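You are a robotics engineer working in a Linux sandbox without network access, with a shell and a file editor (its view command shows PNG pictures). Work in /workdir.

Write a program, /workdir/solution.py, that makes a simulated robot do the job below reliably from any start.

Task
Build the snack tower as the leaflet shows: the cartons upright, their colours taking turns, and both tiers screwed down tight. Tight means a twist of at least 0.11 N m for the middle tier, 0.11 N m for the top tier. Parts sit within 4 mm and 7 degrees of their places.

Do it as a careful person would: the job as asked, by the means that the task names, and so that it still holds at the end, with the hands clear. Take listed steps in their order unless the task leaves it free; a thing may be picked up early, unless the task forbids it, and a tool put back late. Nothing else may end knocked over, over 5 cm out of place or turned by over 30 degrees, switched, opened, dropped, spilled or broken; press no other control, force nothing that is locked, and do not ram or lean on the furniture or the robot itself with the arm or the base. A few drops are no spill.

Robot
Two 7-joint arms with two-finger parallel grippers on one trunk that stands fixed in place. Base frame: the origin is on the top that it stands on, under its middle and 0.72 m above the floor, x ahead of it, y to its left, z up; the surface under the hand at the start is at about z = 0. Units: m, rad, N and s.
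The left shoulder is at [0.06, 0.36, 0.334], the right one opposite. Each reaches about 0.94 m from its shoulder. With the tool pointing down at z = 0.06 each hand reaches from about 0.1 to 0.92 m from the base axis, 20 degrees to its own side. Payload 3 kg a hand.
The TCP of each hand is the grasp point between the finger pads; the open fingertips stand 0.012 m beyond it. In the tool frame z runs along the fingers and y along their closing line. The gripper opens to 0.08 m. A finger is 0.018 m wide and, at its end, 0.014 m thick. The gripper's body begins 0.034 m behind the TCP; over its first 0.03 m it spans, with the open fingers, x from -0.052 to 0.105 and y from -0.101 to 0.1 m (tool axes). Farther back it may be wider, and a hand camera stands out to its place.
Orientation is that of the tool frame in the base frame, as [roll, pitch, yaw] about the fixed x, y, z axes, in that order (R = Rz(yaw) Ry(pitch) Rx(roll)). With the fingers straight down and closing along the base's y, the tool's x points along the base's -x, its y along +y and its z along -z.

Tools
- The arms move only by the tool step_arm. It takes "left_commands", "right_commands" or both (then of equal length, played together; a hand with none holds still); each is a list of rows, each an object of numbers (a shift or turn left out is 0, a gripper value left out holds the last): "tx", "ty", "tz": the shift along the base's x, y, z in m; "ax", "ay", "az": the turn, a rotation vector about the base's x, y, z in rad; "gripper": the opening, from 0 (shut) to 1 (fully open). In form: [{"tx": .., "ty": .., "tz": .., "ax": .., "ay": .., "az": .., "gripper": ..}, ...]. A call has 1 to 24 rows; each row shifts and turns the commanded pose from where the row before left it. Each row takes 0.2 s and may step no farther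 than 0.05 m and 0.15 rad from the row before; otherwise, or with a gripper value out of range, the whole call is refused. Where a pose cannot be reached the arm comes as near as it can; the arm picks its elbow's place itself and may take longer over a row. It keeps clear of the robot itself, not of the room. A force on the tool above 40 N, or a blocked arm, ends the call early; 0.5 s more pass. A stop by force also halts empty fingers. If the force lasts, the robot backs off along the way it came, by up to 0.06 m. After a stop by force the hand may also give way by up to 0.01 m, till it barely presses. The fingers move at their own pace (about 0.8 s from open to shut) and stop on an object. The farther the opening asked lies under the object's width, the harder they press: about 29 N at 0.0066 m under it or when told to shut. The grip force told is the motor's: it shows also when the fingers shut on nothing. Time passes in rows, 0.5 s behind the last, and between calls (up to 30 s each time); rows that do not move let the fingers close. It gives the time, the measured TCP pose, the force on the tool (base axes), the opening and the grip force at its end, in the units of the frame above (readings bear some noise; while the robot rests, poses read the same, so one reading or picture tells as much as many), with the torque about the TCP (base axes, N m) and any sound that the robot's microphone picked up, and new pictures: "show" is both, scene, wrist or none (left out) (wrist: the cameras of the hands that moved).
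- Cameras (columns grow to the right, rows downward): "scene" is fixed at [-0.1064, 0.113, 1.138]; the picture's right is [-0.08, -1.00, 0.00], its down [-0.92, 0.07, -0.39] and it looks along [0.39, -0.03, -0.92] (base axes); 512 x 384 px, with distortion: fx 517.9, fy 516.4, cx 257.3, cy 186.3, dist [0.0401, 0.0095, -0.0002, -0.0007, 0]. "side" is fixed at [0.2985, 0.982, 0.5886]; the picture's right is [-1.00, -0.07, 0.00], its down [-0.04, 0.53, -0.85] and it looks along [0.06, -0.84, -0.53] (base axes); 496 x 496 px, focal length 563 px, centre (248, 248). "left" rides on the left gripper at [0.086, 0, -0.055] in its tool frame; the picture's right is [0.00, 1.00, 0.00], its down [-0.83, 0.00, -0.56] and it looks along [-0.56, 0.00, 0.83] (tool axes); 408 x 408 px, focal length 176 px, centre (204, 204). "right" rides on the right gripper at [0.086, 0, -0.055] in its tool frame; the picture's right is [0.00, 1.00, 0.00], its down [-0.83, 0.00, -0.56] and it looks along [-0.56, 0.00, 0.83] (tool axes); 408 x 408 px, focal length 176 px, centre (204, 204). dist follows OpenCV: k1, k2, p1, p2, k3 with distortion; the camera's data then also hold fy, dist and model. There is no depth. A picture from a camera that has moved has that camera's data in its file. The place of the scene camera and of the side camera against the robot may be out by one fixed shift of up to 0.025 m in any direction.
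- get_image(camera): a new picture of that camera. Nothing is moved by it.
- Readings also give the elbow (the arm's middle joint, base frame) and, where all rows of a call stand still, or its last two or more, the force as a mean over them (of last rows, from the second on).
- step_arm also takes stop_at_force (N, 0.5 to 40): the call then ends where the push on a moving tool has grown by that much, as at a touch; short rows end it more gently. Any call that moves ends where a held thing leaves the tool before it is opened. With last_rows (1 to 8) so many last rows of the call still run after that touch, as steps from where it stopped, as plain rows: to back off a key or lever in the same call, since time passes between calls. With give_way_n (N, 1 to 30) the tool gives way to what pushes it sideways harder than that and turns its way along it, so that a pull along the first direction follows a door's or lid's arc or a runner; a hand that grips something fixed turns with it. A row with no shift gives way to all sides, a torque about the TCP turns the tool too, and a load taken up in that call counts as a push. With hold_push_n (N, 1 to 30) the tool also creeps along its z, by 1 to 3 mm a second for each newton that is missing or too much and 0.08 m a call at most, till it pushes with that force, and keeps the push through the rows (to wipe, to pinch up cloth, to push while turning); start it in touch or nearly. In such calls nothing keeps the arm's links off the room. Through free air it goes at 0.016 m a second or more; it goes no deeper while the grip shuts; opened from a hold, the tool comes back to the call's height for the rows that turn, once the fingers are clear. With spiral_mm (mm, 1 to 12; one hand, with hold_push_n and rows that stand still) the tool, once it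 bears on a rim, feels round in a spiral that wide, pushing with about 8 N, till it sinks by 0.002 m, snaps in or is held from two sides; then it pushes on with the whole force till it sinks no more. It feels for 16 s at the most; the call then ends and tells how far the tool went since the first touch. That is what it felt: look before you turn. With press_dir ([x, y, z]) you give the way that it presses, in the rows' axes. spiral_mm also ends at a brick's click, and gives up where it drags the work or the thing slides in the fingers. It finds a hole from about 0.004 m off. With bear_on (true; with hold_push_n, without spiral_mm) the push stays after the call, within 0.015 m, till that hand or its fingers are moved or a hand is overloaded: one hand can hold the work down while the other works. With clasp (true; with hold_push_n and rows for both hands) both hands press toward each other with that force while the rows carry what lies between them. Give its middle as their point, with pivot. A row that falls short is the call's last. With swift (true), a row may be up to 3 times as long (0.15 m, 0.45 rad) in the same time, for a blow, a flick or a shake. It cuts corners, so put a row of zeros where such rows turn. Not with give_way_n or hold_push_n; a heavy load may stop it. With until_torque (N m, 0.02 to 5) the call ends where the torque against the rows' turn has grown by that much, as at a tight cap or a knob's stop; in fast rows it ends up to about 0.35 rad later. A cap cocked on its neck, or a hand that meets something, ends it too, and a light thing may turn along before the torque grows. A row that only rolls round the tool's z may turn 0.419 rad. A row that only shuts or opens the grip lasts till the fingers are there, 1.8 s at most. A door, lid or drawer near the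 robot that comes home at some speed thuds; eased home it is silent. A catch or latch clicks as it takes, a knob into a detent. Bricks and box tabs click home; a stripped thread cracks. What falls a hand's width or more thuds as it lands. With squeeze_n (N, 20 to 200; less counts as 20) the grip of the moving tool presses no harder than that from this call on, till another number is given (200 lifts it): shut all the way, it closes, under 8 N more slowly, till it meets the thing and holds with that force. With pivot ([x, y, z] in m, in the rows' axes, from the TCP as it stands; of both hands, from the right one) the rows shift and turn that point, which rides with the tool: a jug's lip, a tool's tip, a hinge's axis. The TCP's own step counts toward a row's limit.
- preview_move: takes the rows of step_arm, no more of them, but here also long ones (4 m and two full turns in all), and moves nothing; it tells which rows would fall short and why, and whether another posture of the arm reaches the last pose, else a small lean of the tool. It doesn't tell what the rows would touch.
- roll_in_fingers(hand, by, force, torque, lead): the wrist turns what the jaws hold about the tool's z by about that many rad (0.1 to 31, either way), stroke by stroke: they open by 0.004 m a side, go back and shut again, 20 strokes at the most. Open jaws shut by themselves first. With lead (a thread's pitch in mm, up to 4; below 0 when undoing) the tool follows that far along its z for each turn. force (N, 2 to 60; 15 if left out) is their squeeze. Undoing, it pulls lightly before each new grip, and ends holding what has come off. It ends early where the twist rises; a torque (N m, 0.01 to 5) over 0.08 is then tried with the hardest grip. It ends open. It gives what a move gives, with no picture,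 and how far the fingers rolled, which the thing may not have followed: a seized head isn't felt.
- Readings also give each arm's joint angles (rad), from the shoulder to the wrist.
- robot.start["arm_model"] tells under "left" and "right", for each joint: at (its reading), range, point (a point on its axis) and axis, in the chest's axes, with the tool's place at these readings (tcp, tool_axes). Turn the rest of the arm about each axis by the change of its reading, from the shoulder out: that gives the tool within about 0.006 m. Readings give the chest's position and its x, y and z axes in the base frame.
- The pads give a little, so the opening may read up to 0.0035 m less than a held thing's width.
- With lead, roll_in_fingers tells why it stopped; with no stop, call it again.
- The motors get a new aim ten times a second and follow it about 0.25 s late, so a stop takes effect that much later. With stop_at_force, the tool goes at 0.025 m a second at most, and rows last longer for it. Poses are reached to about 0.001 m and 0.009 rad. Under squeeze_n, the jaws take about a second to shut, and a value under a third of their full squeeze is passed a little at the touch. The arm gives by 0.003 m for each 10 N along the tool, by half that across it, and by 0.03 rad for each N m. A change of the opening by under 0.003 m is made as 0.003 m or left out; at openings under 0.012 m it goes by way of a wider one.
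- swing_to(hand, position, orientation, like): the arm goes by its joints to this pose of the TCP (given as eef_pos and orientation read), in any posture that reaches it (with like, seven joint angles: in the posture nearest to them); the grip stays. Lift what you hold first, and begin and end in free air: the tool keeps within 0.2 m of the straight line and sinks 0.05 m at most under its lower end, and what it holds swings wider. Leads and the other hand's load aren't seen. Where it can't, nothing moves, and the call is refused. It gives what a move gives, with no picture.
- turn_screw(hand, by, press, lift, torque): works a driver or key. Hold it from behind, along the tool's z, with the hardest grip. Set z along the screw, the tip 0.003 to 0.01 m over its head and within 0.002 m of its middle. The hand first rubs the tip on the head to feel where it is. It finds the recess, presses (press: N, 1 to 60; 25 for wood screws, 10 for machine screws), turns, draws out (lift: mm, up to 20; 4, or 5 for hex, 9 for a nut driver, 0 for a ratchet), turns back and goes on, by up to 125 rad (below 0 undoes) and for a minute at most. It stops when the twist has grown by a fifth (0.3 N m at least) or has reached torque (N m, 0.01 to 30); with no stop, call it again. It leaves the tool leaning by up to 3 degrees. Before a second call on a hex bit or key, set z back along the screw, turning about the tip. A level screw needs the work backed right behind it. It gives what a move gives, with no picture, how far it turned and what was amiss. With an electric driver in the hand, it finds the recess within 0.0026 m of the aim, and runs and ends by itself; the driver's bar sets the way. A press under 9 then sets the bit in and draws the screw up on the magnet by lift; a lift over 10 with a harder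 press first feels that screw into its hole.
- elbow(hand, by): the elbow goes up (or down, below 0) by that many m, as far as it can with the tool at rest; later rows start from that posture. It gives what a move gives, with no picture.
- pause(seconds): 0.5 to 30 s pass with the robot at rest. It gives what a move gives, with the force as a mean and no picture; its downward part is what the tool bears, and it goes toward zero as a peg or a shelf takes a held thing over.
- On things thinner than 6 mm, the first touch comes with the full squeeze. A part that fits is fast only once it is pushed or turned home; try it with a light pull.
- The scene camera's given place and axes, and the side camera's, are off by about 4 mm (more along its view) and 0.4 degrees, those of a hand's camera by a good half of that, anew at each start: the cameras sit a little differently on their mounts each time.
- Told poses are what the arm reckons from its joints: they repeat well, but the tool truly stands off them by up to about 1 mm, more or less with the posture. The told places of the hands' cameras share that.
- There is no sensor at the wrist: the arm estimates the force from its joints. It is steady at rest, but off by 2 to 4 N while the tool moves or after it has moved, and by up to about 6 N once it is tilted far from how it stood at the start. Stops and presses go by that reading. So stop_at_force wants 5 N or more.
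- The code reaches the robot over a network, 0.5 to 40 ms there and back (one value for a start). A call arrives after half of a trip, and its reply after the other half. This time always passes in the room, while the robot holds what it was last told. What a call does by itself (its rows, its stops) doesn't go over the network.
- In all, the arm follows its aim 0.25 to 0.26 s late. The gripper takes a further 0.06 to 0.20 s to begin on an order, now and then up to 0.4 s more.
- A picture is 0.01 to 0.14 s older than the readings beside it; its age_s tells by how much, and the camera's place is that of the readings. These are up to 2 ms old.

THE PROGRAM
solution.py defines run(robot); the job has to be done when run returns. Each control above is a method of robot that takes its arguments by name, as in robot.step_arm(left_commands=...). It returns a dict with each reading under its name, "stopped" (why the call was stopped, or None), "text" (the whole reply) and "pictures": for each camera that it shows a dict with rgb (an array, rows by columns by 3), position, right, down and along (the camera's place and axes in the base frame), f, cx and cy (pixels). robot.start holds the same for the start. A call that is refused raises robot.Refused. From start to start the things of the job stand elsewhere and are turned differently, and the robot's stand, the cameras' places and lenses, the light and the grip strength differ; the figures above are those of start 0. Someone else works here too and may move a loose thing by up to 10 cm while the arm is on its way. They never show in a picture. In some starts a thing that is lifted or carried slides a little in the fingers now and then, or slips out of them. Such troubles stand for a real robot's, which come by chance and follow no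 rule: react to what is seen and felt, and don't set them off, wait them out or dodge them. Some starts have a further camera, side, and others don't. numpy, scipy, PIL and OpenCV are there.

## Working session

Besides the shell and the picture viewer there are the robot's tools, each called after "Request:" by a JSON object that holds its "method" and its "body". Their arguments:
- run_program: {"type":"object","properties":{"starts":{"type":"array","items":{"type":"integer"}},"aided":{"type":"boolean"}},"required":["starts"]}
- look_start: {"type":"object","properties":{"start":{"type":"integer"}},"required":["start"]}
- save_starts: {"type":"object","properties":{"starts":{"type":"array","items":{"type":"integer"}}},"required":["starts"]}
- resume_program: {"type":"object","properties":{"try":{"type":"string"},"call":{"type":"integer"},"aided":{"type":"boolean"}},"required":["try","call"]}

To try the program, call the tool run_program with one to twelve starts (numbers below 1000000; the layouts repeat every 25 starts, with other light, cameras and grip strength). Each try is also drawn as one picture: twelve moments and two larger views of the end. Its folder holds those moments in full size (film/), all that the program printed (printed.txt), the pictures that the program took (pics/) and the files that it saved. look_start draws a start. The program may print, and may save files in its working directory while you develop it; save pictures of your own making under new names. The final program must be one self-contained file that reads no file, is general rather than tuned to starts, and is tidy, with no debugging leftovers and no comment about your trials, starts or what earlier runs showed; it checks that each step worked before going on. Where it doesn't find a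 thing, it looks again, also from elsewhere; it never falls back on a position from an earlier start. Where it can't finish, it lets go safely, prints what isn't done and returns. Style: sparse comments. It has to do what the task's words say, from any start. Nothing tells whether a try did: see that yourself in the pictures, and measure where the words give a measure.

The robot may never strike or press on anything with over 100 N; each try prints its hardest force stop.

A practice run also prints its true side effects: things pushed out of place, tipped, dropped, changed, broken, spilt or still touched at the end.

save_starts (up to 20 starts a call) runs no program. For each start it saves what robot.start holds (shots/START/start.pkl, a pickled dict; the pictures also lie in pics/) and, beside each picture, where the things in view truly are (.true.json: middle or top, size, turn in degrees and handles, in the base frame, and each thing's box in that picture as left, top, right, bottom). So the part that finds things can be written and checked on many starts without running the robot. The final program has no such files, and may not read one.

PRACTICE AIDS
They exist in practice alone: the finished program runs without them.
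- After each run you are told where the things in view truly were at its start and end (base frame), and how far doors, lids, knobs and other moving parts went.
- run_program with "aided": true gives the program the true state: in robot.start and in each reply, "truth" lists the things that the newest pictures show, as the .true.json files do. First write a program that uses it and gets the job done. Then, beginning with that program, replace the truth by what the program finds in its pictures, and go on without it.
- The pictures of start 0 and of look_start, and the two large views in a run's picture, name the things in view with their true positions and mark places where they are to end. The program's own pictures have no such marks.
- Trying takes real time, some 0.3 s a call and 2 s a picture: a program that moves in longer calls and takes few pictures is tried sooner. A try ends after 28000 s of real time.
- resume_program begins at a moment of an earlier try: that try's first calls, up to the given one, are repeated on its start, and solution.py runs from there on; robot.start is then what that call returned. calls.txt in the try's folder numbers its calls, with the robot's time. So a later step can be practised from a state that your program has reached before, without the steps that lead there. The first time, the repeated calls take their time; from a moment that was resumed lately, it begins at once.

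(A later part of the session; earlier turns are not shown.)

```bash
cd /workdir && cat src/s4_find.py
```

```text
# ---------------------------------------------------------------- finding things

CELL = 0.003
GRID_X, GRID_Y = np.arange(0.0, 0.72, CELL), np.arange(-0.78, 0.80, CELL)
LEVEL = spread_of((0.02, 0.02, 0.0004), (0.003, 0.003, 0.4))
NEARLY_LEVEL = spread_of((0.02, 0.02, 0.003), (0.04, 0.04, 0.4))
HUES = {'red': (-10, 14, 0.42), 'pink': (-55, -10, 0.25), 'teal': (130, 197, 0.27), 'yellow': (36, 60, 0.56),
        'orange': (4, 26, 0.56), 'purple': (250, 296, 0.3)}


class Thing:
    def __init__(self, kind, T, quality=1.0, views=()):
        self.kind, self.shape, self.T, self.quality = kind, SHAPES[kind], T, quality
        self.views, self.doubted, self.seated, self.tight = list(views), False, False, kind not in TIERS
        self.right_way_up, self.turned, self.times_set_aside, self.false_alarms = 0.0, 0.0, 0, 0

    @property
    def solids(self):
        return moved(self.shape.solids, self.T)


def solids_of(things):
    return join(*[thing.solids for thing in things])


def blocked(eye, points, solids, share=0.99):
    enter, leave = ray_spans(eye, points - eye, solids)
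    return ((enter < leave) & (leave > 0) & (enter < share)).any(1)


def hidden(view, points, solids):
    return blocked(pos(view.T), points, join(solids, view.blockers))


def best_views(views, point, count, solids=join()):
    """The views that show a point largest."""
    sizes = []
    for view in views:
        pixel, depth = view.project(point[None])
        sizes.append(1 / depth[0] if view.shows(pixel)[0] and not hidden(view, point[None], solids)[0] else 0)
    sizes = np.array(sizes) / [norm(pos(view.T) - point) for view in views]
    return [views[k] for k in np.argsort(-sizes)[:count] if sizes[k] > 0]


def cover(view, solids):
    """A mask of the pixels that solids take up."""
    mask = np.zeros(view.rgb.shape[:2], np.uint8)
    n = sphere_points(40)
    for s in solids:
        corner = np.sign(n) if not s['round'] else np.c_[unit(n[:, :2]), np.sign(n[:, 2])]
        pixels, depth = view.project(apply(s['T'], corner * s['half'] + n * s['grow'] * 1.06))
        if (depth > 0.02).sum() > 3:
            cv2.fillConvexPoly(mask, cv2.convexHull(np.round(pixels[depth > 0.02]).astype(np.int32)), 1)
    return mask > 0


def unblocked(view):
    mask = ~cover(view, view.blockers)
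    mask[BODY_ROW:] = False
    return mask


def on_plane(view, image, z, xs=GRID_X, ys=GRID_Y):
    """A picture laid on a level plane; zero where it doesn't reach."""
    K = np.array([[view.f, 0, view.centre[0]], [0, view.f, view.centre[1]], [0, 0, 1]])
    plane = np.stack([(0, ys[1] - ys[0], 0), (xs[1] - xs[0], 0, 0), (xs[0], ys[0], z) - pos(view.T)], 1)
    flat = cv2.warpPerspective(image, K @ axes(view.T).T @ plane, (len(ys), len(xs)),
                               flags=cv2.INTER_LINEAR | cv2.WARP_INVERSE_MAP)
    x, y = xs[:, None] - view.T[0, 3], ys - view.T[1, 3]
    flat[(x * x + y * y > 0.42 ** 2) | (x * view.T[0, 2] + y * view.T[1, 2] < (view.T[2, 3] - z) * view.T[2, 2])] = 0
    return flat


def outline_matches(kind, views, others, height, yaws, owners=(0,), count=3, least=(0, -1)):
    """Level poses at which the upper edges of some of a shape's solids show up best."""
    shape = SHAPES[kind]
    e = shape.edges[np.isin(shape.edges['owner'], owners) & ((shape.edges['a'] + shape.edges['b'])[:, 2] > 0.9)]
    e = e[dot(e['a'], e['p']) > 0] if kind == 'hoop' else e
    e = e[::max(1, len(e) // 48)]
    ways = around(16)[:, :2, 0]
    steps, seen = np.zeros((8, len(GRID_X), len(GRID_Y)), np.float32), 0.7
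    for view in views:
        tone = np.log(view.rgb + 10) @ np.float32(TONES[shape.solids['paint'][owners[0]]])
        valid = np.float32(unblocked(view) & ~cover(view, others))
        tone, valid = cv2.split(on_plane(view, np.dstack([tone, valid]), height + e['p'][0, 2]))
        valid = cv2.erode(np.float32(valid > 0.99), np.ones((3, 3)))
        slope = [cv2.Sobel(tone, cv2.CV_32F, 1 - k, k) * valid / 3 for k in (1, 0)]
        steps += np.clip(-np.tensordot(np.float32(ways[:8]), slope, 1), -1, 1)
        seen = seen + valid
    pad = int(shape.radius / CELL) + 2
    steps = np.pad(np.concatenate([steps, -steps]) / seen, ((0, 0), (pad, pad), (pad, pad)))
    scores = np.zeros((len(yaws), len(GRID_X), len(GRID_Y)), np.float32)
    for score, yaw in zip(scores, yaws):
        cells = np.round(apply(rz(yaw), e['p']) / CELL).astype(int) + pad
        for (i, j, _), k in zip(cells, (apply(rz(yaw), e['a'] + e['b'])[:, :2] @ ways.T).argmax(1)):
            score += steps[k, i:i + len(GRID_X), j:j + len(GRID_Y)]
    scores[:, (GRID_X < least[0])[:, None] | (GRID_Y < least[1])], poses = -1e9, []
    for _ in range(count):
        k, i, j = np.unravel_index(scores.argmax(), scores.shape)
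        poses.append(at(GRID_X[i], GRID_Y[j], height) @ rz(yaws[k]))
        scores[:, max(i - 5, 0):i + 6, max(j - 5, 0):j + 6] = -1e9
    return poses


def best_fit(kind, poses, views, others, windows=(4, 2.5, 1.5), weight=LOOSE, count=5):
    things = []
    for T in poses:
        near = views if SHAPES[kind].radius > 0.15 else best_views(views, pos(T), count)
        things.append(Thing(kind, *fit_pose(SHAPES[kind], T, near, others, windows, weight=weight), near))
    return max(things, key=lambda thing: thing.quality)


def mean_tone(views, paint, points, apart_from=join()):
    total, count = 0.0, 1e-6
    for view in views:
        pixels = view.project(points)[0]
        valid = view.shows(pixels) & (lookup(np.float32(cover(view, apart_from)), pixels) == 0)
        total = total + np.log(lookup(view.rgb, pixels) + 10) @ TONES[paint] * valid
        count = count + valid
    return total / count + np.zeros(points.shape[:-1])


def with_best_heading(thing):
    """The pose turned so that the pockets, holes or bow lie where the views show them."""
    if thing.kind == 'hoop':
        paint, wall = 'purple', thing.solids[:-1]
        marks = np.stack(mesh(np.linspace(-0.024, 0.024, 13), [-0.086, -0.091], [0.011, 0.016]), 1)
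    else:
        paint, wall, e = 'brown', join(), thing.shape.edges
        e = e[(thing.shape.solids['paint'][e['owner']] == paint) & ((e['a'] + e['b'])[:, 2] > 0.9)]
        marks = e['p'] - 0.001 * (e['a'] + e['b'])
    poses = thing.T @ around(180)
    scores = mean_tone(thing.views, paint, apply(poses, marks), wall).mean(1)
    return thing.T if thing.kind == 'hoop' and scores.max() < 0.6 else poses[scores.argmax()]


def fit_round(kind, T, views, others, weight):
    thing = Thing(kind, T, views=best_views(views, pos(T), 5))
    for windows in ((4, 2.5), (2.5, 1.5, 1.5)):
        thing = best_fit(kind, [with_best_heading(thing)], views, others, windows, weight)
    return thing


def find_round(kind, views, others):
    found, standing = [], others[others['T'][:, 2, 3] > 0.6 * BOARD]
    for T in outline_matches(kind, views, standing, 0 if kind == 'base' else BOARD, [0], range(24 if kind == 'hoop' else 1)):
        found.append(fit_round(kind, T, views, others, LEVEL if kind == 'base' else NEARLY_LEVEL))
        if found[-1].quality > 0.6:
            break
    return max(found, key=lambda thing: thing.quality)


def find_straight(kind, views, others):
    if kind == 'holder':
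        poses = outline_matches(kind, views, others, BOARD, np.arange(-30, 31, 2) * DEG, (1, 2, 3), 8)
        return best_fit(kind, poses, views, others, weight=LEVEL)
    if kind == 'side table':
        poses = outline_matches(kind, views, others, 0, [0], least=(0.25, 0.45))
    else:
        poses = outline_matches(kind, views, others, 0, np.arange(-21, 22, 1.5) * DEG)
    return best_fit(kind, poses, views, others, (9, 5, 2.5), LEVEL)


def paint_masks(view):
    hue, saturation, value = cv2.split(cv2.cvtColor(view.rgb, cv2.COLOR_RGB2HSV))
    return {paint: ((hue - low) % 360 < high - low) & (saturation > least) & (value * saturation > 20)
            for paint, (low, high, least) in HUES.items()}


def paint_volume(paint, views, others, height):
    """On a grid over the table: positive where all views show this paint, negative where one looks through."""
    heights = np.arange(0, height, CELL)
    images, rough = [], 0
    for view in views:
        masks = paint_masks(view)
        own = cv2.morphologyEx(np.uint8(masks[paint]), cv2.MORPH_CLOSE, np.ones((5, 5)))
        own[cover(view, grown(others[others['paint'] == paint], 0.002))] = 0
        unsure = np.uint8(np.any(list(masks.values()), 0) | cover(view, others[others['paint'] == 'beige']))
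        for contour in cv2.findContours(own, cv2.RETR_EXTERNAL, cv2.CHAIN_APPROX_SIMPLE)[0]:
            cv2.fillPoly(own, [contour], 1)
            cv2.fillConvexPoly(unsure, cv2.convexHull(contour), 1)
        unsure = cv2.morphologyEx(unsure, cv2.MORPH_CLOSE, np.ones((9, 9))) | cv2.dilate(own, np.ones((5, 5)))
        images.append(np.float32(np.dstack([own, (1 - own) * (1 - 0.9 * unsure)]) * unblocked(view)[..., None]))
        rough = rough + np.array([on_plane(view, images[-1], z, GRID_X[::2], GRID_Y[::2]) for z in heights[3::3]])
    likely = np.argwhere((rough[..., 0] > 1.5) & (rough[..., 0] > 2 * rough[..., 1]))[:, 1:] * 2
    if not len(likely):
        return np.zeros((1, 1, 1), np.float32), np.zeros(3)
    low, high = np.maximum(likely.min(0) - 16, 0), likely.max(0) + 16
    xs, ys = GRID_X[low[0]:high[0]], GRID_Y[low[1]:high[1]]
    votes = np.stack([sum(on_plane(view, image, z, xs, ys) for view, image in zip(views, images)) for z in heights], 2)
    volume = np.maximum((votes[..., 0] - 3 * votes[..., 1] - 0.7) / (votes.sum(-1) + 1), -0.6)
    return volume, np.array([xs[0], ys[0], 0])


def in_volume(volume, corner, points):
    cells = np.round((points - corner) / CELL).astype(int)
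    inside = ((cells >= 0) & (cells < volume.shape)).all(-1)
    return np.where(inside, volume[tuple(np.moveaxis(cells * inside[..., None], -1, 0))], -0.6)


def carve(volume, corner, solids):
    cells = np.argwhere(volume > -0.3)
    points = cells * CELL + corner
    for k in range(len(solids)):
        inside = norm(nearest_in(solids[k:k + 1], points) - points) <= solids['grow'][k] + 1e-9
        volume[tuple(cells[inside].T)] = -0.3


def carton_guesses(size, volume, corner, seed, count=4):
    """Poses near a seed at which a box takes in most of the paint."""
    poses = np.array([rz(yaw) @ ry(tip) @ rz(roll) for tip in np.arange(0, 91, 15) * DEG
                      for yaw in np.linspace(0, 2 * np.pi, int(23 * np.sin(tip)) + 1, endpoint=False)
                      for roll in np.arange(0, 180, 15) * DEG if tip < 1.5 or yaw < 3.1])
    grid = np.stack(mesh([-0.4, 0, 0.4], [-0.33, 0.33], [-0.44, -0.15, 0.15, 0.44]), 1) * size
    moves = np.vstack([np.zeros(3), np.eye(3), -np.eye(3)])
    centres = np.tile(seed, (len(poses), 1))
    first = np.stack(mesh([-0.22, 0, 0.22], [0], np.linspace(-0.36, 0.36, 5)), 1) * size
    for shifts, keep in ((first, 500), (moves * 0.005, 300), (moves * 0.004, 200), (moves * 0.003, 100), (moves * 0.002, 100)):
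        tried = centres[:, None] + apply(poses, shifts)
        scores = in_volume(volume, corner, tried[:, :, None] + apply(poses, grid)[:, None]).mean(2)
        rise = np.abs(poses[:, None, 2, :3])
        scores += 0.06 * (rise.max(2) > 0.99) - np.clip(5 * np.abs(tried[..., 2] - rise @ size / 2 - 0.004), 0.02, 0.08)
        order = np.argsort(-scores.max(1))[:keep]
        poses, centres = poses[order], tried[order, scores[order].argmax(1)]
    guesses = []
    for T, score in zip(placed(poses, centres), scores.max(1)[order]):
        if score > 0 and all(np.abs(np.diag(axes(T).T @ axes(G))).min() < 0.93 or norm(pos(T) - pos(G)) > 0.012
                             for G in guesses[:count]):
            guesses.append(T)
    return guesses[:count]


def lollipop_guesses(head, views, leans, count=3):
    """Poses with the stick along the brightest lines that leave a head."""
    yaw, tip = mesh(np.arange(0, 360, 3) * DEG, leans)
    poses = at(*head) @ rz(yaw) @ ry(tip)
    sticks = apply(poses, -np.linspace(0.026, STICK - 0.004, 8)[:, None] * UP)
    scores = -9.0 * (sticks[:, -1, 2] < -0.005)
    for view in best_views(views, head, 5):
        aside = 0.0045 * unit(cross(poses[:, None, :3, 2], sticks - pos(view.T)))
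        left, middle, right = mean_tone([view], 'white', np.stack([sticks - aside, sticks, sticks + aside]))
        scores += np.clip(middle - np.maximum(left, right), 0, 1).mean(1)
    guesses = []
    for _ in range(count):
        guesses.append(poses[scores.argmax()])
        scores[poses[:, :3, 2] @ guesses[-1][:3, 2] > 0.95] = -1
    return guesses


def fit_lollipop(head, views, others, seats):
    """A lollipop with its head near a point: that rests on something, or else the stick stands in a hole or on the ground."""
    leans = np.array([40, 55, 63, 70, 76, 82, 89, 96, 104]) * DEG
    thing = best_fit('lollipop', lollipop_guesses(head, views, leans), views, others, (5, 3, 2))
    below, above = clearance(moved(thing.shape.solids[:1], raised(thing.T, np.array([-0.006, 0.007]))), others)
    if below > 0.001 and 0.027 < thing.T[2, 3]:
        leans = np.arccos(np.minimum((thing.T[2, 3] - np.linspace(0, 0.012, 5)) / STICK, 1))
        thing = best_fit('lollipop', lollipop_guesses(pos(thing.T), views, leans), views, others, (5, 3, 2))
        thing.quality *= 0.9 if pos(thing.T @ at(z=-STICK))[2] < 0.016 else 0.6
    thing.quality *= 1 if above > -0.002 else 0.6
    seated = [best_fit('lollipop', [T], views, others, (7, 4, 2), spread_of(0.003, 0.04))
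              for T in seats if norm(pos(T) - head) < 0.02]
    return max([thing] + seated, key=lambda thing: thing.quality)


def find_painted(kind, wanted, views, others, height, seats):
    """Up to so many cartons or lollipops of a kind, apart from those among the other solids."""
    volume, corner = paint_volume('orange' if kind == 'lollipop' else kind, views, others, height)
    carve(volume, corner, others[others['paint'] != 'brown'])
    found = []
    for _ in range(wanted + 5):
        smooth = ndimage.uniform_filter(volume, 4 if kind == 'lollipop' else 6, mode='constant')
        if smooth.max() < 0.05 or sum(thing.quality > 0.55 for thing in found) >= wanted:
            break
        seed = np.array(np.unravel_index(smooth.argmax(), smooth.shape)) * CELL + corner - CELL / 2
        taken, known, thing = ball(seed, 0.018), join(others, solids_of(found)), None
        if kind == 'lollipop':
            thing = fit_lollipop(seed, views, known, seats)
        elif guesses := carton_guesses(CARTONS[kind], volume, corner, seed):
            thing = best_fit(kind, guesses, views, known, (5, 3, 2))
        if thing:
            core = thing.shape.solids[0]
            inside = in_volume(volume, corner, apply(thing.T, sphere_points(60) * (0.9 * core['half'] + 0.5 * core['grow'])))
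            thing.quality *= np.clip(0.6 + 1.3 * inside.mean(), 0, 1)
            if thing.quality > 0.3 and clearance(thing.solids[None], solids_of(found))[0] > -0.004:
                found.append(thing)
                taken = join(ball(seed, 0.008), grown(thing.solids, 0.002))
        carve(volume, corner, taken)
    return sorted(found, key=lambda thing: -thing.quality)[:wanted]


def find_hoop(views, others, seats):
    """The hoop lying flat, on its seat, or at any slant along a circle through three spots of its paint."""
    found = [find_round('hoop', views, others)]
    if found[0].quality < 0.6:
        volume, corner = paint_volume('purple', views, others, 0.16)
        spots = np.vstack([np.argwhere(volume > 0.2), np.zeros((1, 3))]) * CELL + corner
        a, b, c = spots[np.random.default_rng(0).integers(len(spots), size=(3, 6000))]
        u, v, n = a - c, b - c, cross(a - c, b - c)
        centres = c + cross(dot(u, u)[:, None] * v - dot(v, v)[:, None] * u, n) / (2 * dot(n, n)[:, None] + 1e-12)
        n = unit(n * np.sign(n[:, 2:]))
        poses = at(*centres.T) @ rz(np.arctan2(n[:, 1], n[:, 0])) @ ry(np.arccos(np.minimum(n[:, 2], 1))) @ at(z=-HOOP_HEIGHT / 2)
        ring = (around(30)[:, None, :3, 0] * HOOP_RADIUS + np.outer([0.2, 0.8], UP) * HOOP_HEIGHT).reshape(-1, 3)
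        scores = in_volume(volume, corner, apply(poses, ring)).mean(1)
        found += [fit_round('hoop', T, views, others, LOOSE) for T in [*seats[:1], *poses[np.argsort(-scores)[:3]]]]
    return max(found, key=lambda thing: thing.quality)


def centre_on_hole(view, hole):
    """Shifts a view so that it shows a hole just where it is taken to be; tells whether it shows one."""
    shifts = np.stack(mesh(*[np.arange(-0.006, 0.0061, 0.00025)] * 2, [0]), 1) @ axes(view.T).T
    inner, outer = (mean_tone([view], 'brown', hole + shifts[:, None] + radius * around(12)[:, :3, 0]) for radius in (0.002, 0.0053))
    contrast = inner.mean(1) - outer.mean(1) - outer.std(1)
    view.T = at(*-shifts[contrast.argmax()]) @ view.T
    return contrast.max() > 0.15


def lollipop_evidence(poses, view, background):
    """How plainly a view shows a pale stick that isn't in its background, and a wrapper, at each of some poses."""
    def sample(image, aside, z):
        points = pos(poses)[:, None] + side[:, None] * np.reshape(aside, (-1, 1)) + poses[:, None, :3, 2] * z[:, None]
        return lookup(image, view.project(points)[0])

    def ridge(image):
        left, a, b, right = (sample(image, aside, np.linspace(-0.025, 0.002 - STICK, 24)).reshape(-1, 6, 4, 3).mean(2)
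                             for aside in (-0.0031, -0.0009, 0.0009, 0.0031))
        return np.sqrt(np.maximum(dot(a - left, b - right), 0)), a.mean(2)

    side, now = unit(cross(poses[:, :3, 2], pos(poses - view.T))), np.log(view.rgb + 30)
    (plain, _), (new, _), pale = ridge(now), ridge(now - np.log(background.rgb + 30)), ridge(view.rgb)[1] > 50
    orange = np.clip(np.log(view.rgb + 10) @ np.float32(TONES['orange']) / 2 - 0.2, 0, 1)
    inner, outer = (sum(sample(orange, sense * r, z).mean(1) for sense in (1, -1))
                    for r, z in ((WRAPPER[:, :2] + way * WRAPPER[:, 2:]).T for way in (-1, 1)))
    return (np.log1p(np.minimum(new, 2 * plain) / 0.03) * pale).mean(1), inner - 1.5 * outer


def fit_held_lollipop(T, views, backgrounds):
    """Its pose near a guess, from views of it and views of the same place without it."""
    def scores(poses):
        unlikely = 0.15 * np.log1p((lean(inv(T) @ poses) / (4 * DEG)) ** 2) + 0.3 * np.log1p((norm(pos(poses - T)) / 0.003) ** 2)
        return sum(sum(lollipop_evidence(poses, *pair)) for pair in zip(views, backgrounds)) - unlikely

    steps, random = np.arange(-50, 51, 1.5) * DEG, np.random.default_rng(0)
    poses = (T @ rx(steps)[:, None] @ ry(steps)).reshape(-1, 4, 4)
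    for spread, keep in ((0.0025, 40), (0.0015, 20), (0.0008, 10), (0.0004, 5), (0.0002, 2)):
        best = poses[np.argsort(-scores(poses))[:keep]]
        x, y, z, a, b = random.normal(0, spread, (5, 3000 // keep, 1))
        near = best @ at(x / 2, y / 2, z - 0.045) @ rx(a / 0.04) @ ry(b / 0.04) @ at(z=0.045)
        poses = np.concatenate([best, near.reshape(-1, 4, 4)])
    best = poses[scores(poses).argmax()]
    return Thing('lollipop', best, np.mean([lollipop_evidence(best[None], *pair)[0] for pair in zip(views, backgrounds)]))


def print_evidence(carton, views, others):
    """Positive where the pale disc of the print lies toward the carton's -z, as on an upright one."""
    size, total = CARTONS[carton.kind], 0.0
    for view in views:
        toward = (pos(view.T) - pos(carton.T)) @ axes(carton.T)
        spots = np.stack(mesh([-0.2, 0, 0.2], [np.sign(toward[1]) / 2], [0.11, 0.16, 0.21, 0.26]), 1) * size
        spots = apply(carton.T, np.vstack([spots, spots * (1, 1, -1)]))
        shown = (view.shows(view.project(spots)[0]) & ~hidden(view, spots, others)).reshape(2, -1).all(0)
        upper, lower = mean_tone([view], carton.kind, spots).reshape(2, -1)
        total += (np.clip(upper - lower, -1, 1) * shown).mean() * max(abs(unit(toward)[1]) - 0.12, 0) * 0.25 / norm(toward)
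    return total
```

```bash
cd /workdir && cat src/s5_arm.py && cat dev.py util.py && cat sm.sh && cat build.py
```

```text
# ---------------------------------------------------------------- arm kinematics

HANDS = ('left', 'right')
OTHER = {'left': 'right', 'right': 'left'}
SHOULDER = {'left': at(0.06, 0.36, 0.334), 'right': at(0.06, -0.36, 0.334)}
SENSE = {'left': np.array([-1, 1, -1, 1, -1, 1, -1]), 'right': np.ones(7)}
LOWEST = np.array([-2.862, -1.728, -2.862, 0.105, -2.862, -0.576, -3.648])
HIGHEST = np.array([2.862, 1.728, 2.862, 3.037, 2.862, 3.124, 2.077])
UPPER_ARM, FOREARM, WRIST, FLANGE = at(0.0825, 0, 0.316), at(-0.0825, 0, 0.384), at(-0.088), at(z=0.207)
LINK_BALLS = np.array([
    (0, 0, -0.01, -0.11, 0.06), (0, 0, -0.045, -0.055, 0.06), (0, 0, -0.075, 0, 0.06), (0, 0, -0.02, 0, 0.06),
    (1, 0, 0.03, 0, 0.06), (1, 0, 0.075, 0, 0.06), (1, 0, 0.045, 0.055, 0.06), (1, 0, 0.01, 0.115, 0.06),
    (1, 0, 0, 0.17, 0.06), (2, 0, 0, 0.22, 0.058), (2, 0.02, 0.01, 0.27, 0.058), (2, 0.0825, 0.058, 0.316, 0.058),
    (3, 0, 0, 0, 0.06), (3, 0, -0.058, 0, 0.06), (3, -0.0625, -0.01, 0.049, 0.06), (3, -0.0825, 0, 0.094, 0.06),
    (4, 0, 0, -0.22, 0.06), (4, 0, 0.04, -0.17, 0.055), (4, 0, 0.08, -0.12, 0.04), (4, 0, 0.09, -0.065, 0.04),
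    (4, 0, 0.075, 0, 0.058), (5, 0, 0.01, 0, 0.06), (5, -0.044, 0, 0, 0.058), (5, -0.088, 0, -0.035, 0.056),
    (5, -0.088, 0, 0.02, 0.052)])
FIRST_FOREARM_BALL = 16
POLE = join(drum(0.05, 0, 1.0), block((0, 0.09), (-0.025, 0.025), (0, 0.2)), block((-0.1, 0.07), (-0.15, 0.15), (0.75, 1)))
FOOT = {hand: moved(join(block((-0.154, 0.03), (-0.095, 0.095), (0, 0.03)), drum(0.071, 0, 0.39),
                         grown(drum(0.001, 0.06, 0.16), 0.096)), T @ at(z=-0.334))
        for hand, T in SHOULDER.items()}
PARKED, READY = np.array([0, -0.65, 0, 1.85, 0, 1.6, 0]), np.array([0, -0.4, 0, 2.35, 0, 1.2, 0])


def link_frames(hand, q):
    """The frames of the seven links and of the tool, for rows of joint angles."""
    T, frames = SHOULDER[hand], []
    for k, angle in enumerate((q * SENSE[hand]).T):
        T = T @ {3: UPPER_ARM, 4: FOREARM, 6: WRIST}.get(k, np.eye(4)) @ turn(2 - k % 2, angle)
        frames.append(T)
    return np.stack(frames + [T @ FLANGE], -3)


def tool_at(hand, q):
    return link_frames(hand, q)[..., 7, :, :]


def arm_solids(hand, q, carried=join()):
    frames = link_frames(hand, q)
    balls = np.zeros((len(q), len(LINK_BALLS)), SOLID)
    balls['T'] = frames[:, LINK_BALLS[:, 0].astype(int)] @ at(*LINK_BALLS[:, 1:4].T)
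    balls['grow'] = LINK_BALLS[:, 4]
    return join(balls, moved(carried, frames[:, 7]))


def joint_margin(q):
    return np.minimum(q - LOWEST, HIGHEST - q).min(-1)


def awkwardness(q):
    crowded = np.maximum(0.45 - np.minimum(q - LOWEST, HIGHEST - q), 0)
    return (5 * dot(crowded, crowded) + 0.5 * q[..., 2] ** 2 + 0.1 * q[..., 0] ** 2 + 0.12 * q[..., 4] ** 2
            + 3 * np.maximum(1.1 - q[..., 3], 0) ** 2)


def postures(hand, T):
    """Joint angles that put the tool at a pose, the least awkward first."""
    q7 = np.arange(LOWEST[6] + 0.12, HIGHEST[6] - 0.12, 0.06) * SENSE[hand][6]
    wrist = inv(SHOULDER[hand]) @ T @ inv(FLANGE) @ rz(-q7) @ inv(WRIST)
    upper, fore = pos(UPPER_ARM), pos(FOREARM)
    with np.errstate(invalid='ignore'):
        bend = np.arccos((norm(pos(wrist)) ** 2 - upper @ upper - fore @ fore) / (2 * norm(upper) * norm(fore)))
        q4 = bend + np.arccos(unit(upper) @ unit(fore))
        u, v = -(upper @ axes(ry(q4))) - fore, pos(inv(wrist))
        q6 = np.arctan2(-v[:, 0], v[:, 2]) + np.arccos(u[:, 2] / np.hypot(v[:, 0], v[:, 2])) * [[1], [-1]]
        q5 = np.arctan2(0, u[:, 0]) - np.arctan2(v[:, 1], np.cos(q6) * v[:, 0] + np.sin(q6) * v[:, 2])
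        R = wrist @ ry(-q6) @ rz(-q5) @ ry(-q4)
        side = np.array([1, -1])[:, None, None]
        q = np.stack(np.broadcast_arrays(np.arctan2(side * R[..., 1, 2], side * R[..., 0, 2]), side * lean(R),
                                         np.arctan2(side * R[..., 2, 1], -side * R[..., 2, 0]), q4,
                                         (q5 + np.pi) % (2 * np.pi) - np.pi, (q6 + 2) % (2 * np.pi) - 2, q7), -1)
        q = q.reshape(-1, 7) * SENSE[hand]
        q = q[(joint_margin(q) > 0.12) & (q[:, 3] > 0.65) & (np.abs(q[:, 2]) < 1.6)]
    return q[np.argsort(awkwardness(q))]


def jacobian(hand, q, aim):
    frames = link_frames(hand, q)
    spin = frames[np.arange(7), :3, 2 - np.arange(7) % 2] * SENSE[hand][:, None]
    return np.hstack([cross(spin, pos(frames[7]) - pos(frames[:7])), spin]), offset(aim, frames[7])


def follow(hand, q, goal, step=0.02):
    """The postures along a straight move of the tool by the least joint motion, or None."""
    T = tool_at(hand, q)
    way = offset(goal, T)
    count = int(max(norm(way[:3]) / step, norm(way[3:]) / 0.2)) + 1
    path = [q]
    for k in range(count):
        aim = nudged(T, way * (k + 1) / count)
        for _ in range(2 if k < count - 1 else 3):
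            J, error = jacobian(hand, q, aim)
            q = q + J @ np.linalg.solve(J.T @ J + 1e-6 * np.eye(6), error)
        cramped = joint_margin(q) < min(0.09, joint_margin(path[0]) - 0.01) or q[3] < 0.6
        if cramped or norm(error) > 0.01 or np.abs(q - path[-1]).max() > 0.35:
            return None
        path.append(q)


def eased(hand, start, goal):
    """A posture near another that brings the tool close to a pose, leaning it where the joints ask for that."""
    q, weight = start, 1 / np.array([0.01, 0.01, 0.005, 0.1, 0.1, 0.1]) ** 2
    for _ in range(8):
        J, error = jacobian(hand, q, goal)
        back = np.clip(q, LOWEST + 0.2, HIGHEST - 0.2) - q
        step = np.linalg.solve(J * weight @ J.T + np.diag(4 + 600 * (back != 0)), J * weight @ error + 4 * (start - q) + 600 * back)
        q = np.clip(q + step / max(1, np.abs(step).max() / 0.3), LOWEST + 0.1, HIGHEST - 0.1)
        if np.abs(step).max() < 0.02:
            break
    return q
import glob, pickle, time, sys, os
from util import save, grid
exec(''.join(open(f).read() for f in sorted(glob.glob('/workdir/src/s[0-9]*.py'))))
np.set_printoptions(precision=4,suppress=True,linewidth=170)
def tool_of(st,h):
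    T=at(*st[h+'_eef_pos']); T[:3,:3]=Rotation.from_euler('xyz',st[h+'_orientation']).as_matrix(); return T
def logviews(path,cal=True):
    out=[]; L=[l for l in pickle.load(open(path+'/log.pkl','rb')) if l['cam'] in('left','right')]
    f=path+'/skew.pkl'
    if not os.path.exists(f): pickle.dump({h:camera_skew([l['pic'] for l in L if l['cam']==h][:6],.08) for h in set(l['cam'] for l in L)},open(f,'wb'))
    sk=pickle.load(open(f,'rb'))
    for l in L:
        h=l['cam']; st=l['state']; o='left' if h=='right' else 'right'
        B=moved(grown(hand_solids(st[h+'_width'])[:6],.002),tool_of(st,h))
        if 'arm_solids' in globals(): B=join(B,arm_solids(o,np.array([st[o+'_joint angles']]),hand_solids(st[o+'_width']))[0])
        v=View(l['pic'],B,sk[h] if cal else np.eye(4)); v.hand=h; v.log=l; v.width=st[h+'_width']; v.skew=sk[h]; out.append(v)
    return out
def orthos(V,z,res=.002,x=(.8,0),y=(.8,-.85)):
    X,Y=np.meshgrid(np.arange(x[0],x[1],-res),np.arange(y[0],y[1],-res),indexing='ij'); P=np.stack([X,Y,X*0+z],-1); A=[]
    for v in V:
        px,d=v.project(P); im=lookup(v.rgb,px); im[~v.shows(px)|((px[...,1]>245)&(np.abs(px[...,0]-204)>60))|(d<.05)]=np.nan; A.append(im)
    A=np.sort(np.array(A),0); n=(~np.isnan(A)).sum(0)
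    return np.nan_to_num(np.take_along_axis(A,(n//2)[None].clip(0,len(V)-1),0)[0]).clip(0,255).astype(np.uint8)
def overlay(v,items,k=3,crop=None,others=None,size=None):
    im=cv2.resize(np.clip(v.rgb,0,255).astype(np.uint8),None,fx=k,fy=k,interpolation=cv2.INTER_CUBIC); P=[]
    for sh,T in items:
        e=open_edges(v,sh,T,join() if others is None else others,most=2000)
        for p,pl in zip(e['pixel'],e['plain']):
            cv2.circle(im,tuple(np.round(((p+.5)*k-.5)*8).astype(int)),5 if k<3 else 8,(0,160,255) if pl else (0,255,0),-1,cv2.LINE_AA,3); P.append(p)
    if crop and P:
        P=np.array(P); c=(P.min(0)+P.max(0))/2; r=np.ptp(P,axis=0).max()/2+crop
        a=np.maximum((c-r)*k,0).astype(int); b=((c+r)*k).astype(int); im=im[a[1]:b[1],a[0]:b[0]]
    if size: s=size/max(im.shape[:2]); im=cv2.resize(im,None,fx=s,fy=s,interpolation=cv2.INTER_AREA if s<1 else cv2.INTER_LINEAR)
    return im
def backp(v,u,w,z):
    d=axes(v.T)@np.r_[(np.array([u,w])-v.centre)/v.f,1]; o=pos(v.T); return o+d*(z-o[2])/d[2]
def tri(*obs):
    A=np.zeros((3,3));b=np.zeros(3)
    for v,u,w in obs:
        d=unit(axes(v.T)@np.r_[(np.array([u,w])-v.centre)/v.f,1]); M=np.eye(3)-np.outer(d,d); A+=M; b+=M@pos(v.T)
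    return np.linalg.solve(A,b)
SURVEYS={**{s:f'runs/004_start{s}' for s in range(4)},**{s:f'runs/005_start{s}' for s in(4,5,6,7,9,10,11)},**{s:f'runs/006_start{s}' for s in(8,12,13,14,15,16,17,18,19,20,21,23)}}
def rv(run,n):
    d=pickle.load(open(f'/workdir/runs/{run}/v{n}.pkl','rb')); v=View(d['pic'],d['blockers'],d['skew']); v.n=n; v.state=d['state']; v.hand=d['hand']; return v
def rs(run,tag):
    d=pickle.load(open(f'/workdir/runs/{run}/{tag if isinstance(tag,str) else "s%d"%tag}.pkl','rb')); sc=Scene(); sc.mishaps=d['mishaps']; C={}; sc.held=None
    for t in d['things']:
        th=Thing.__new__(Thing); th.__dict__.update(t); th.shape=SHAPES[t['kind']]; th.tight|=th.kind not in TIERS
        for n in t['views']:
            if n not in C: C[n]=rv(run,n); C[n].T=C[n].tool@MOUNT@d['skew'][C[n].hand]
        th.views=[C[n] for n in t['views']]; sc.things.append(th)
        if t['held']: sc.held=th
    sc.d=d; return sc
def show(run,ns,name='a',k=2,size=None,c=3,marks=True):
    ims=[]
    for n in ns:
        v=rv(run,n); sc=rs(run,n) if os.path.exists(f'/workdir/runs/{run}/s{n}.pkl') else Scene()
        ims.append(overlay(v,[(t.shape,t.T) for t in sc.things if t.shape.radius<.15 and (marks is True or t.kind in marks)],k,others=sc.solids() if sc.things else None,size=size))
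    save(name,grid(ims,min(c,len(ims))))
def plan_view(sc,k=600):
    im=np.full((int(.72*k),int(1.4*k),3),255,np.uint8); P=lambda p:np.stack([(.75-p[...,1])*k,(.72-p[...,0])*k],-1).astype(np.int32)
    C=dict(red=(200,0,0),teal=(0,130,130),pink=(255,100,200),yellow=(220,190,0),lollipop=(255,100,0),hoop=(120,0,180))
    for h in HANDS: cv2.circle(im,tuple(P(pos(SHOULDER[h]))),int(.097*k),(0,0,0))
    for y in (sc.left_edge(),sc.left_edge()-TABLE_WIDTH): cv2.line(im,tuple(P(np.array([0,y]))),tuple(P(np.array([.72,y]))),(0,0,0))
    for t in sorted(sc.things,key=lambda t:t.T[2,3]):
        if t.kind in('leaflet','side table'): continue
        for o in t.solids:
            pts=apply(o['T'],(np.stack(mesh(*[[-1,1]]*3),1) if not o['round'] else np.vstack([around(16)[:,:3,0]+UP,around(16)[:,:3,0]-UP]))*(o['half']+o['grow']))
            cv2.polylines(im,[cv2.convexHull(P(pts))],True,C.get(t.kind,(150,150,150)),1+(t.kind in C))
        if t.kind in CARTONS: cv2.arrowedLine(im,tuple(P(pos(t.T))),tuple(P(pos(t.T@at(z=.035)))),C[t.kind],tipLength=.3)
    return im
import pickle, json, numpy as np, cv2, glob
def load(s): return pickle.load(open(f'/workdir/shots/{s}/start.pkl','rb'))
def truth(s):
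    out={}
    for f in sorted(glob.glob(f'/workdir/shots/{s}/pics/*.true.json')):
        for t in json.load(open(f))['things']:
            out[(t['name'],tuple(t.get('centre',t.get('top',[]))))]=t
    return list(out.values())
def save(n,im,k=1):
    if k!=1: im=cv2.resize(im,None,fx=k,fy=k,interpolation=cv2.INTER_CUBIC)
    cv2.imwrite('/workdir/v/'+n+'.png',im[...,::-1] if im.ndim==3 else im)
def grid(ims,c):
    h=max(i.shape[0] for i in ims); w=max(i.shape[1] for i in ims)
    r=-(-len(ims)//c); o=np.zeros((r*h,c*w,3),np.uint8)
    for k,i in enumerate(ims):
        if i.ndim==2: i=np.dstack([i]*3)
        o[k//c*h:k//c*h+i.shape[0],k%c*w:k%c*w+i.shape[1]]=i
    return o
def camR(p): return np.array([p['right'],p['down'],p['along']],float).T
def back(p,u,v,z=0):
    d=camR(p)@np.array([(u-p['cx'])/p['f'],(v-p['cy'])/p.get('fy',p['f']),1]); o=np.array(p['position'])
    return o+d*(z-o[2])/d[2]
def proj(p,X):
    c=(np.asarray(X)-p['position'])@camR(p); x=c[...,0]/c[...,2]; y=c[...,1]/c[...,2]
    if 'dist' in p:
        r=x*x+y*y; k=1+p['dist'][0]*r+p['dist'][1]*r*r; x=x*k;y=y*k
    uv=np.stack([x*p['f']+p['cx'],y*p.get('fy',p['f'])+p['cy']],-1)
    uv[c[...,2]<=0]=-1e4
    return uv
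def ortho(p,z=0,res=0.004):
    x,y=np.meshgrid(np.arange(1.0,-0.2,-res),np.arange(1.0,-1.1,-res),indexing='ij')
    uv=proj(p,np.stack([x,y,0*x+z],-1)).astype(np.float32)
    return cv2.remap(p['rgb'],uv[...,0]-.5,uv[...,1]-.5,cv2.INTER_LINEAR)
#!/bin/bash
cd /workdir; for d in runs/$1_start*; do echo -n "${d#runs/}: aside $(grep -c 'PUT aside' $d/out.txt) push $(grep -c 'MOVE push' $d/out.txt) $(grep END $d/out.txt | grep -o 'real.*') |"; grep -h 'SETBACK\|CRASH' $d/out.txt | cut -c8-40 | sort | uniq -c | tr -s ' \n' ' '; echo; done
import glob,sys
s=''.join(open(f).read() for f in sorted(glob.glob('/workdir/src/s[0-9]*.py')))
if len(sys.argv)>1: s+=open('/workdir/hooks.py').read()+f'_LIMIT = {sys.argv[1]}\n'
if len(sys.argv)>2: s+=f"_und = Scene.undone\nScene.undone = lambda s, k: 0 if {dict(quick='k in CARTONS or k == chr(104)+chr(111)*2+chr(112)',nolol='k[:3] == chr(108)+chr(111)+chr(108)')[sys.argv[2]]} else _und(s, k)\n"
open('/workdir/solution.py','w').write(s); compile(s,'solution.py','exec'); print(len(s.splitlines()),'lines')
```

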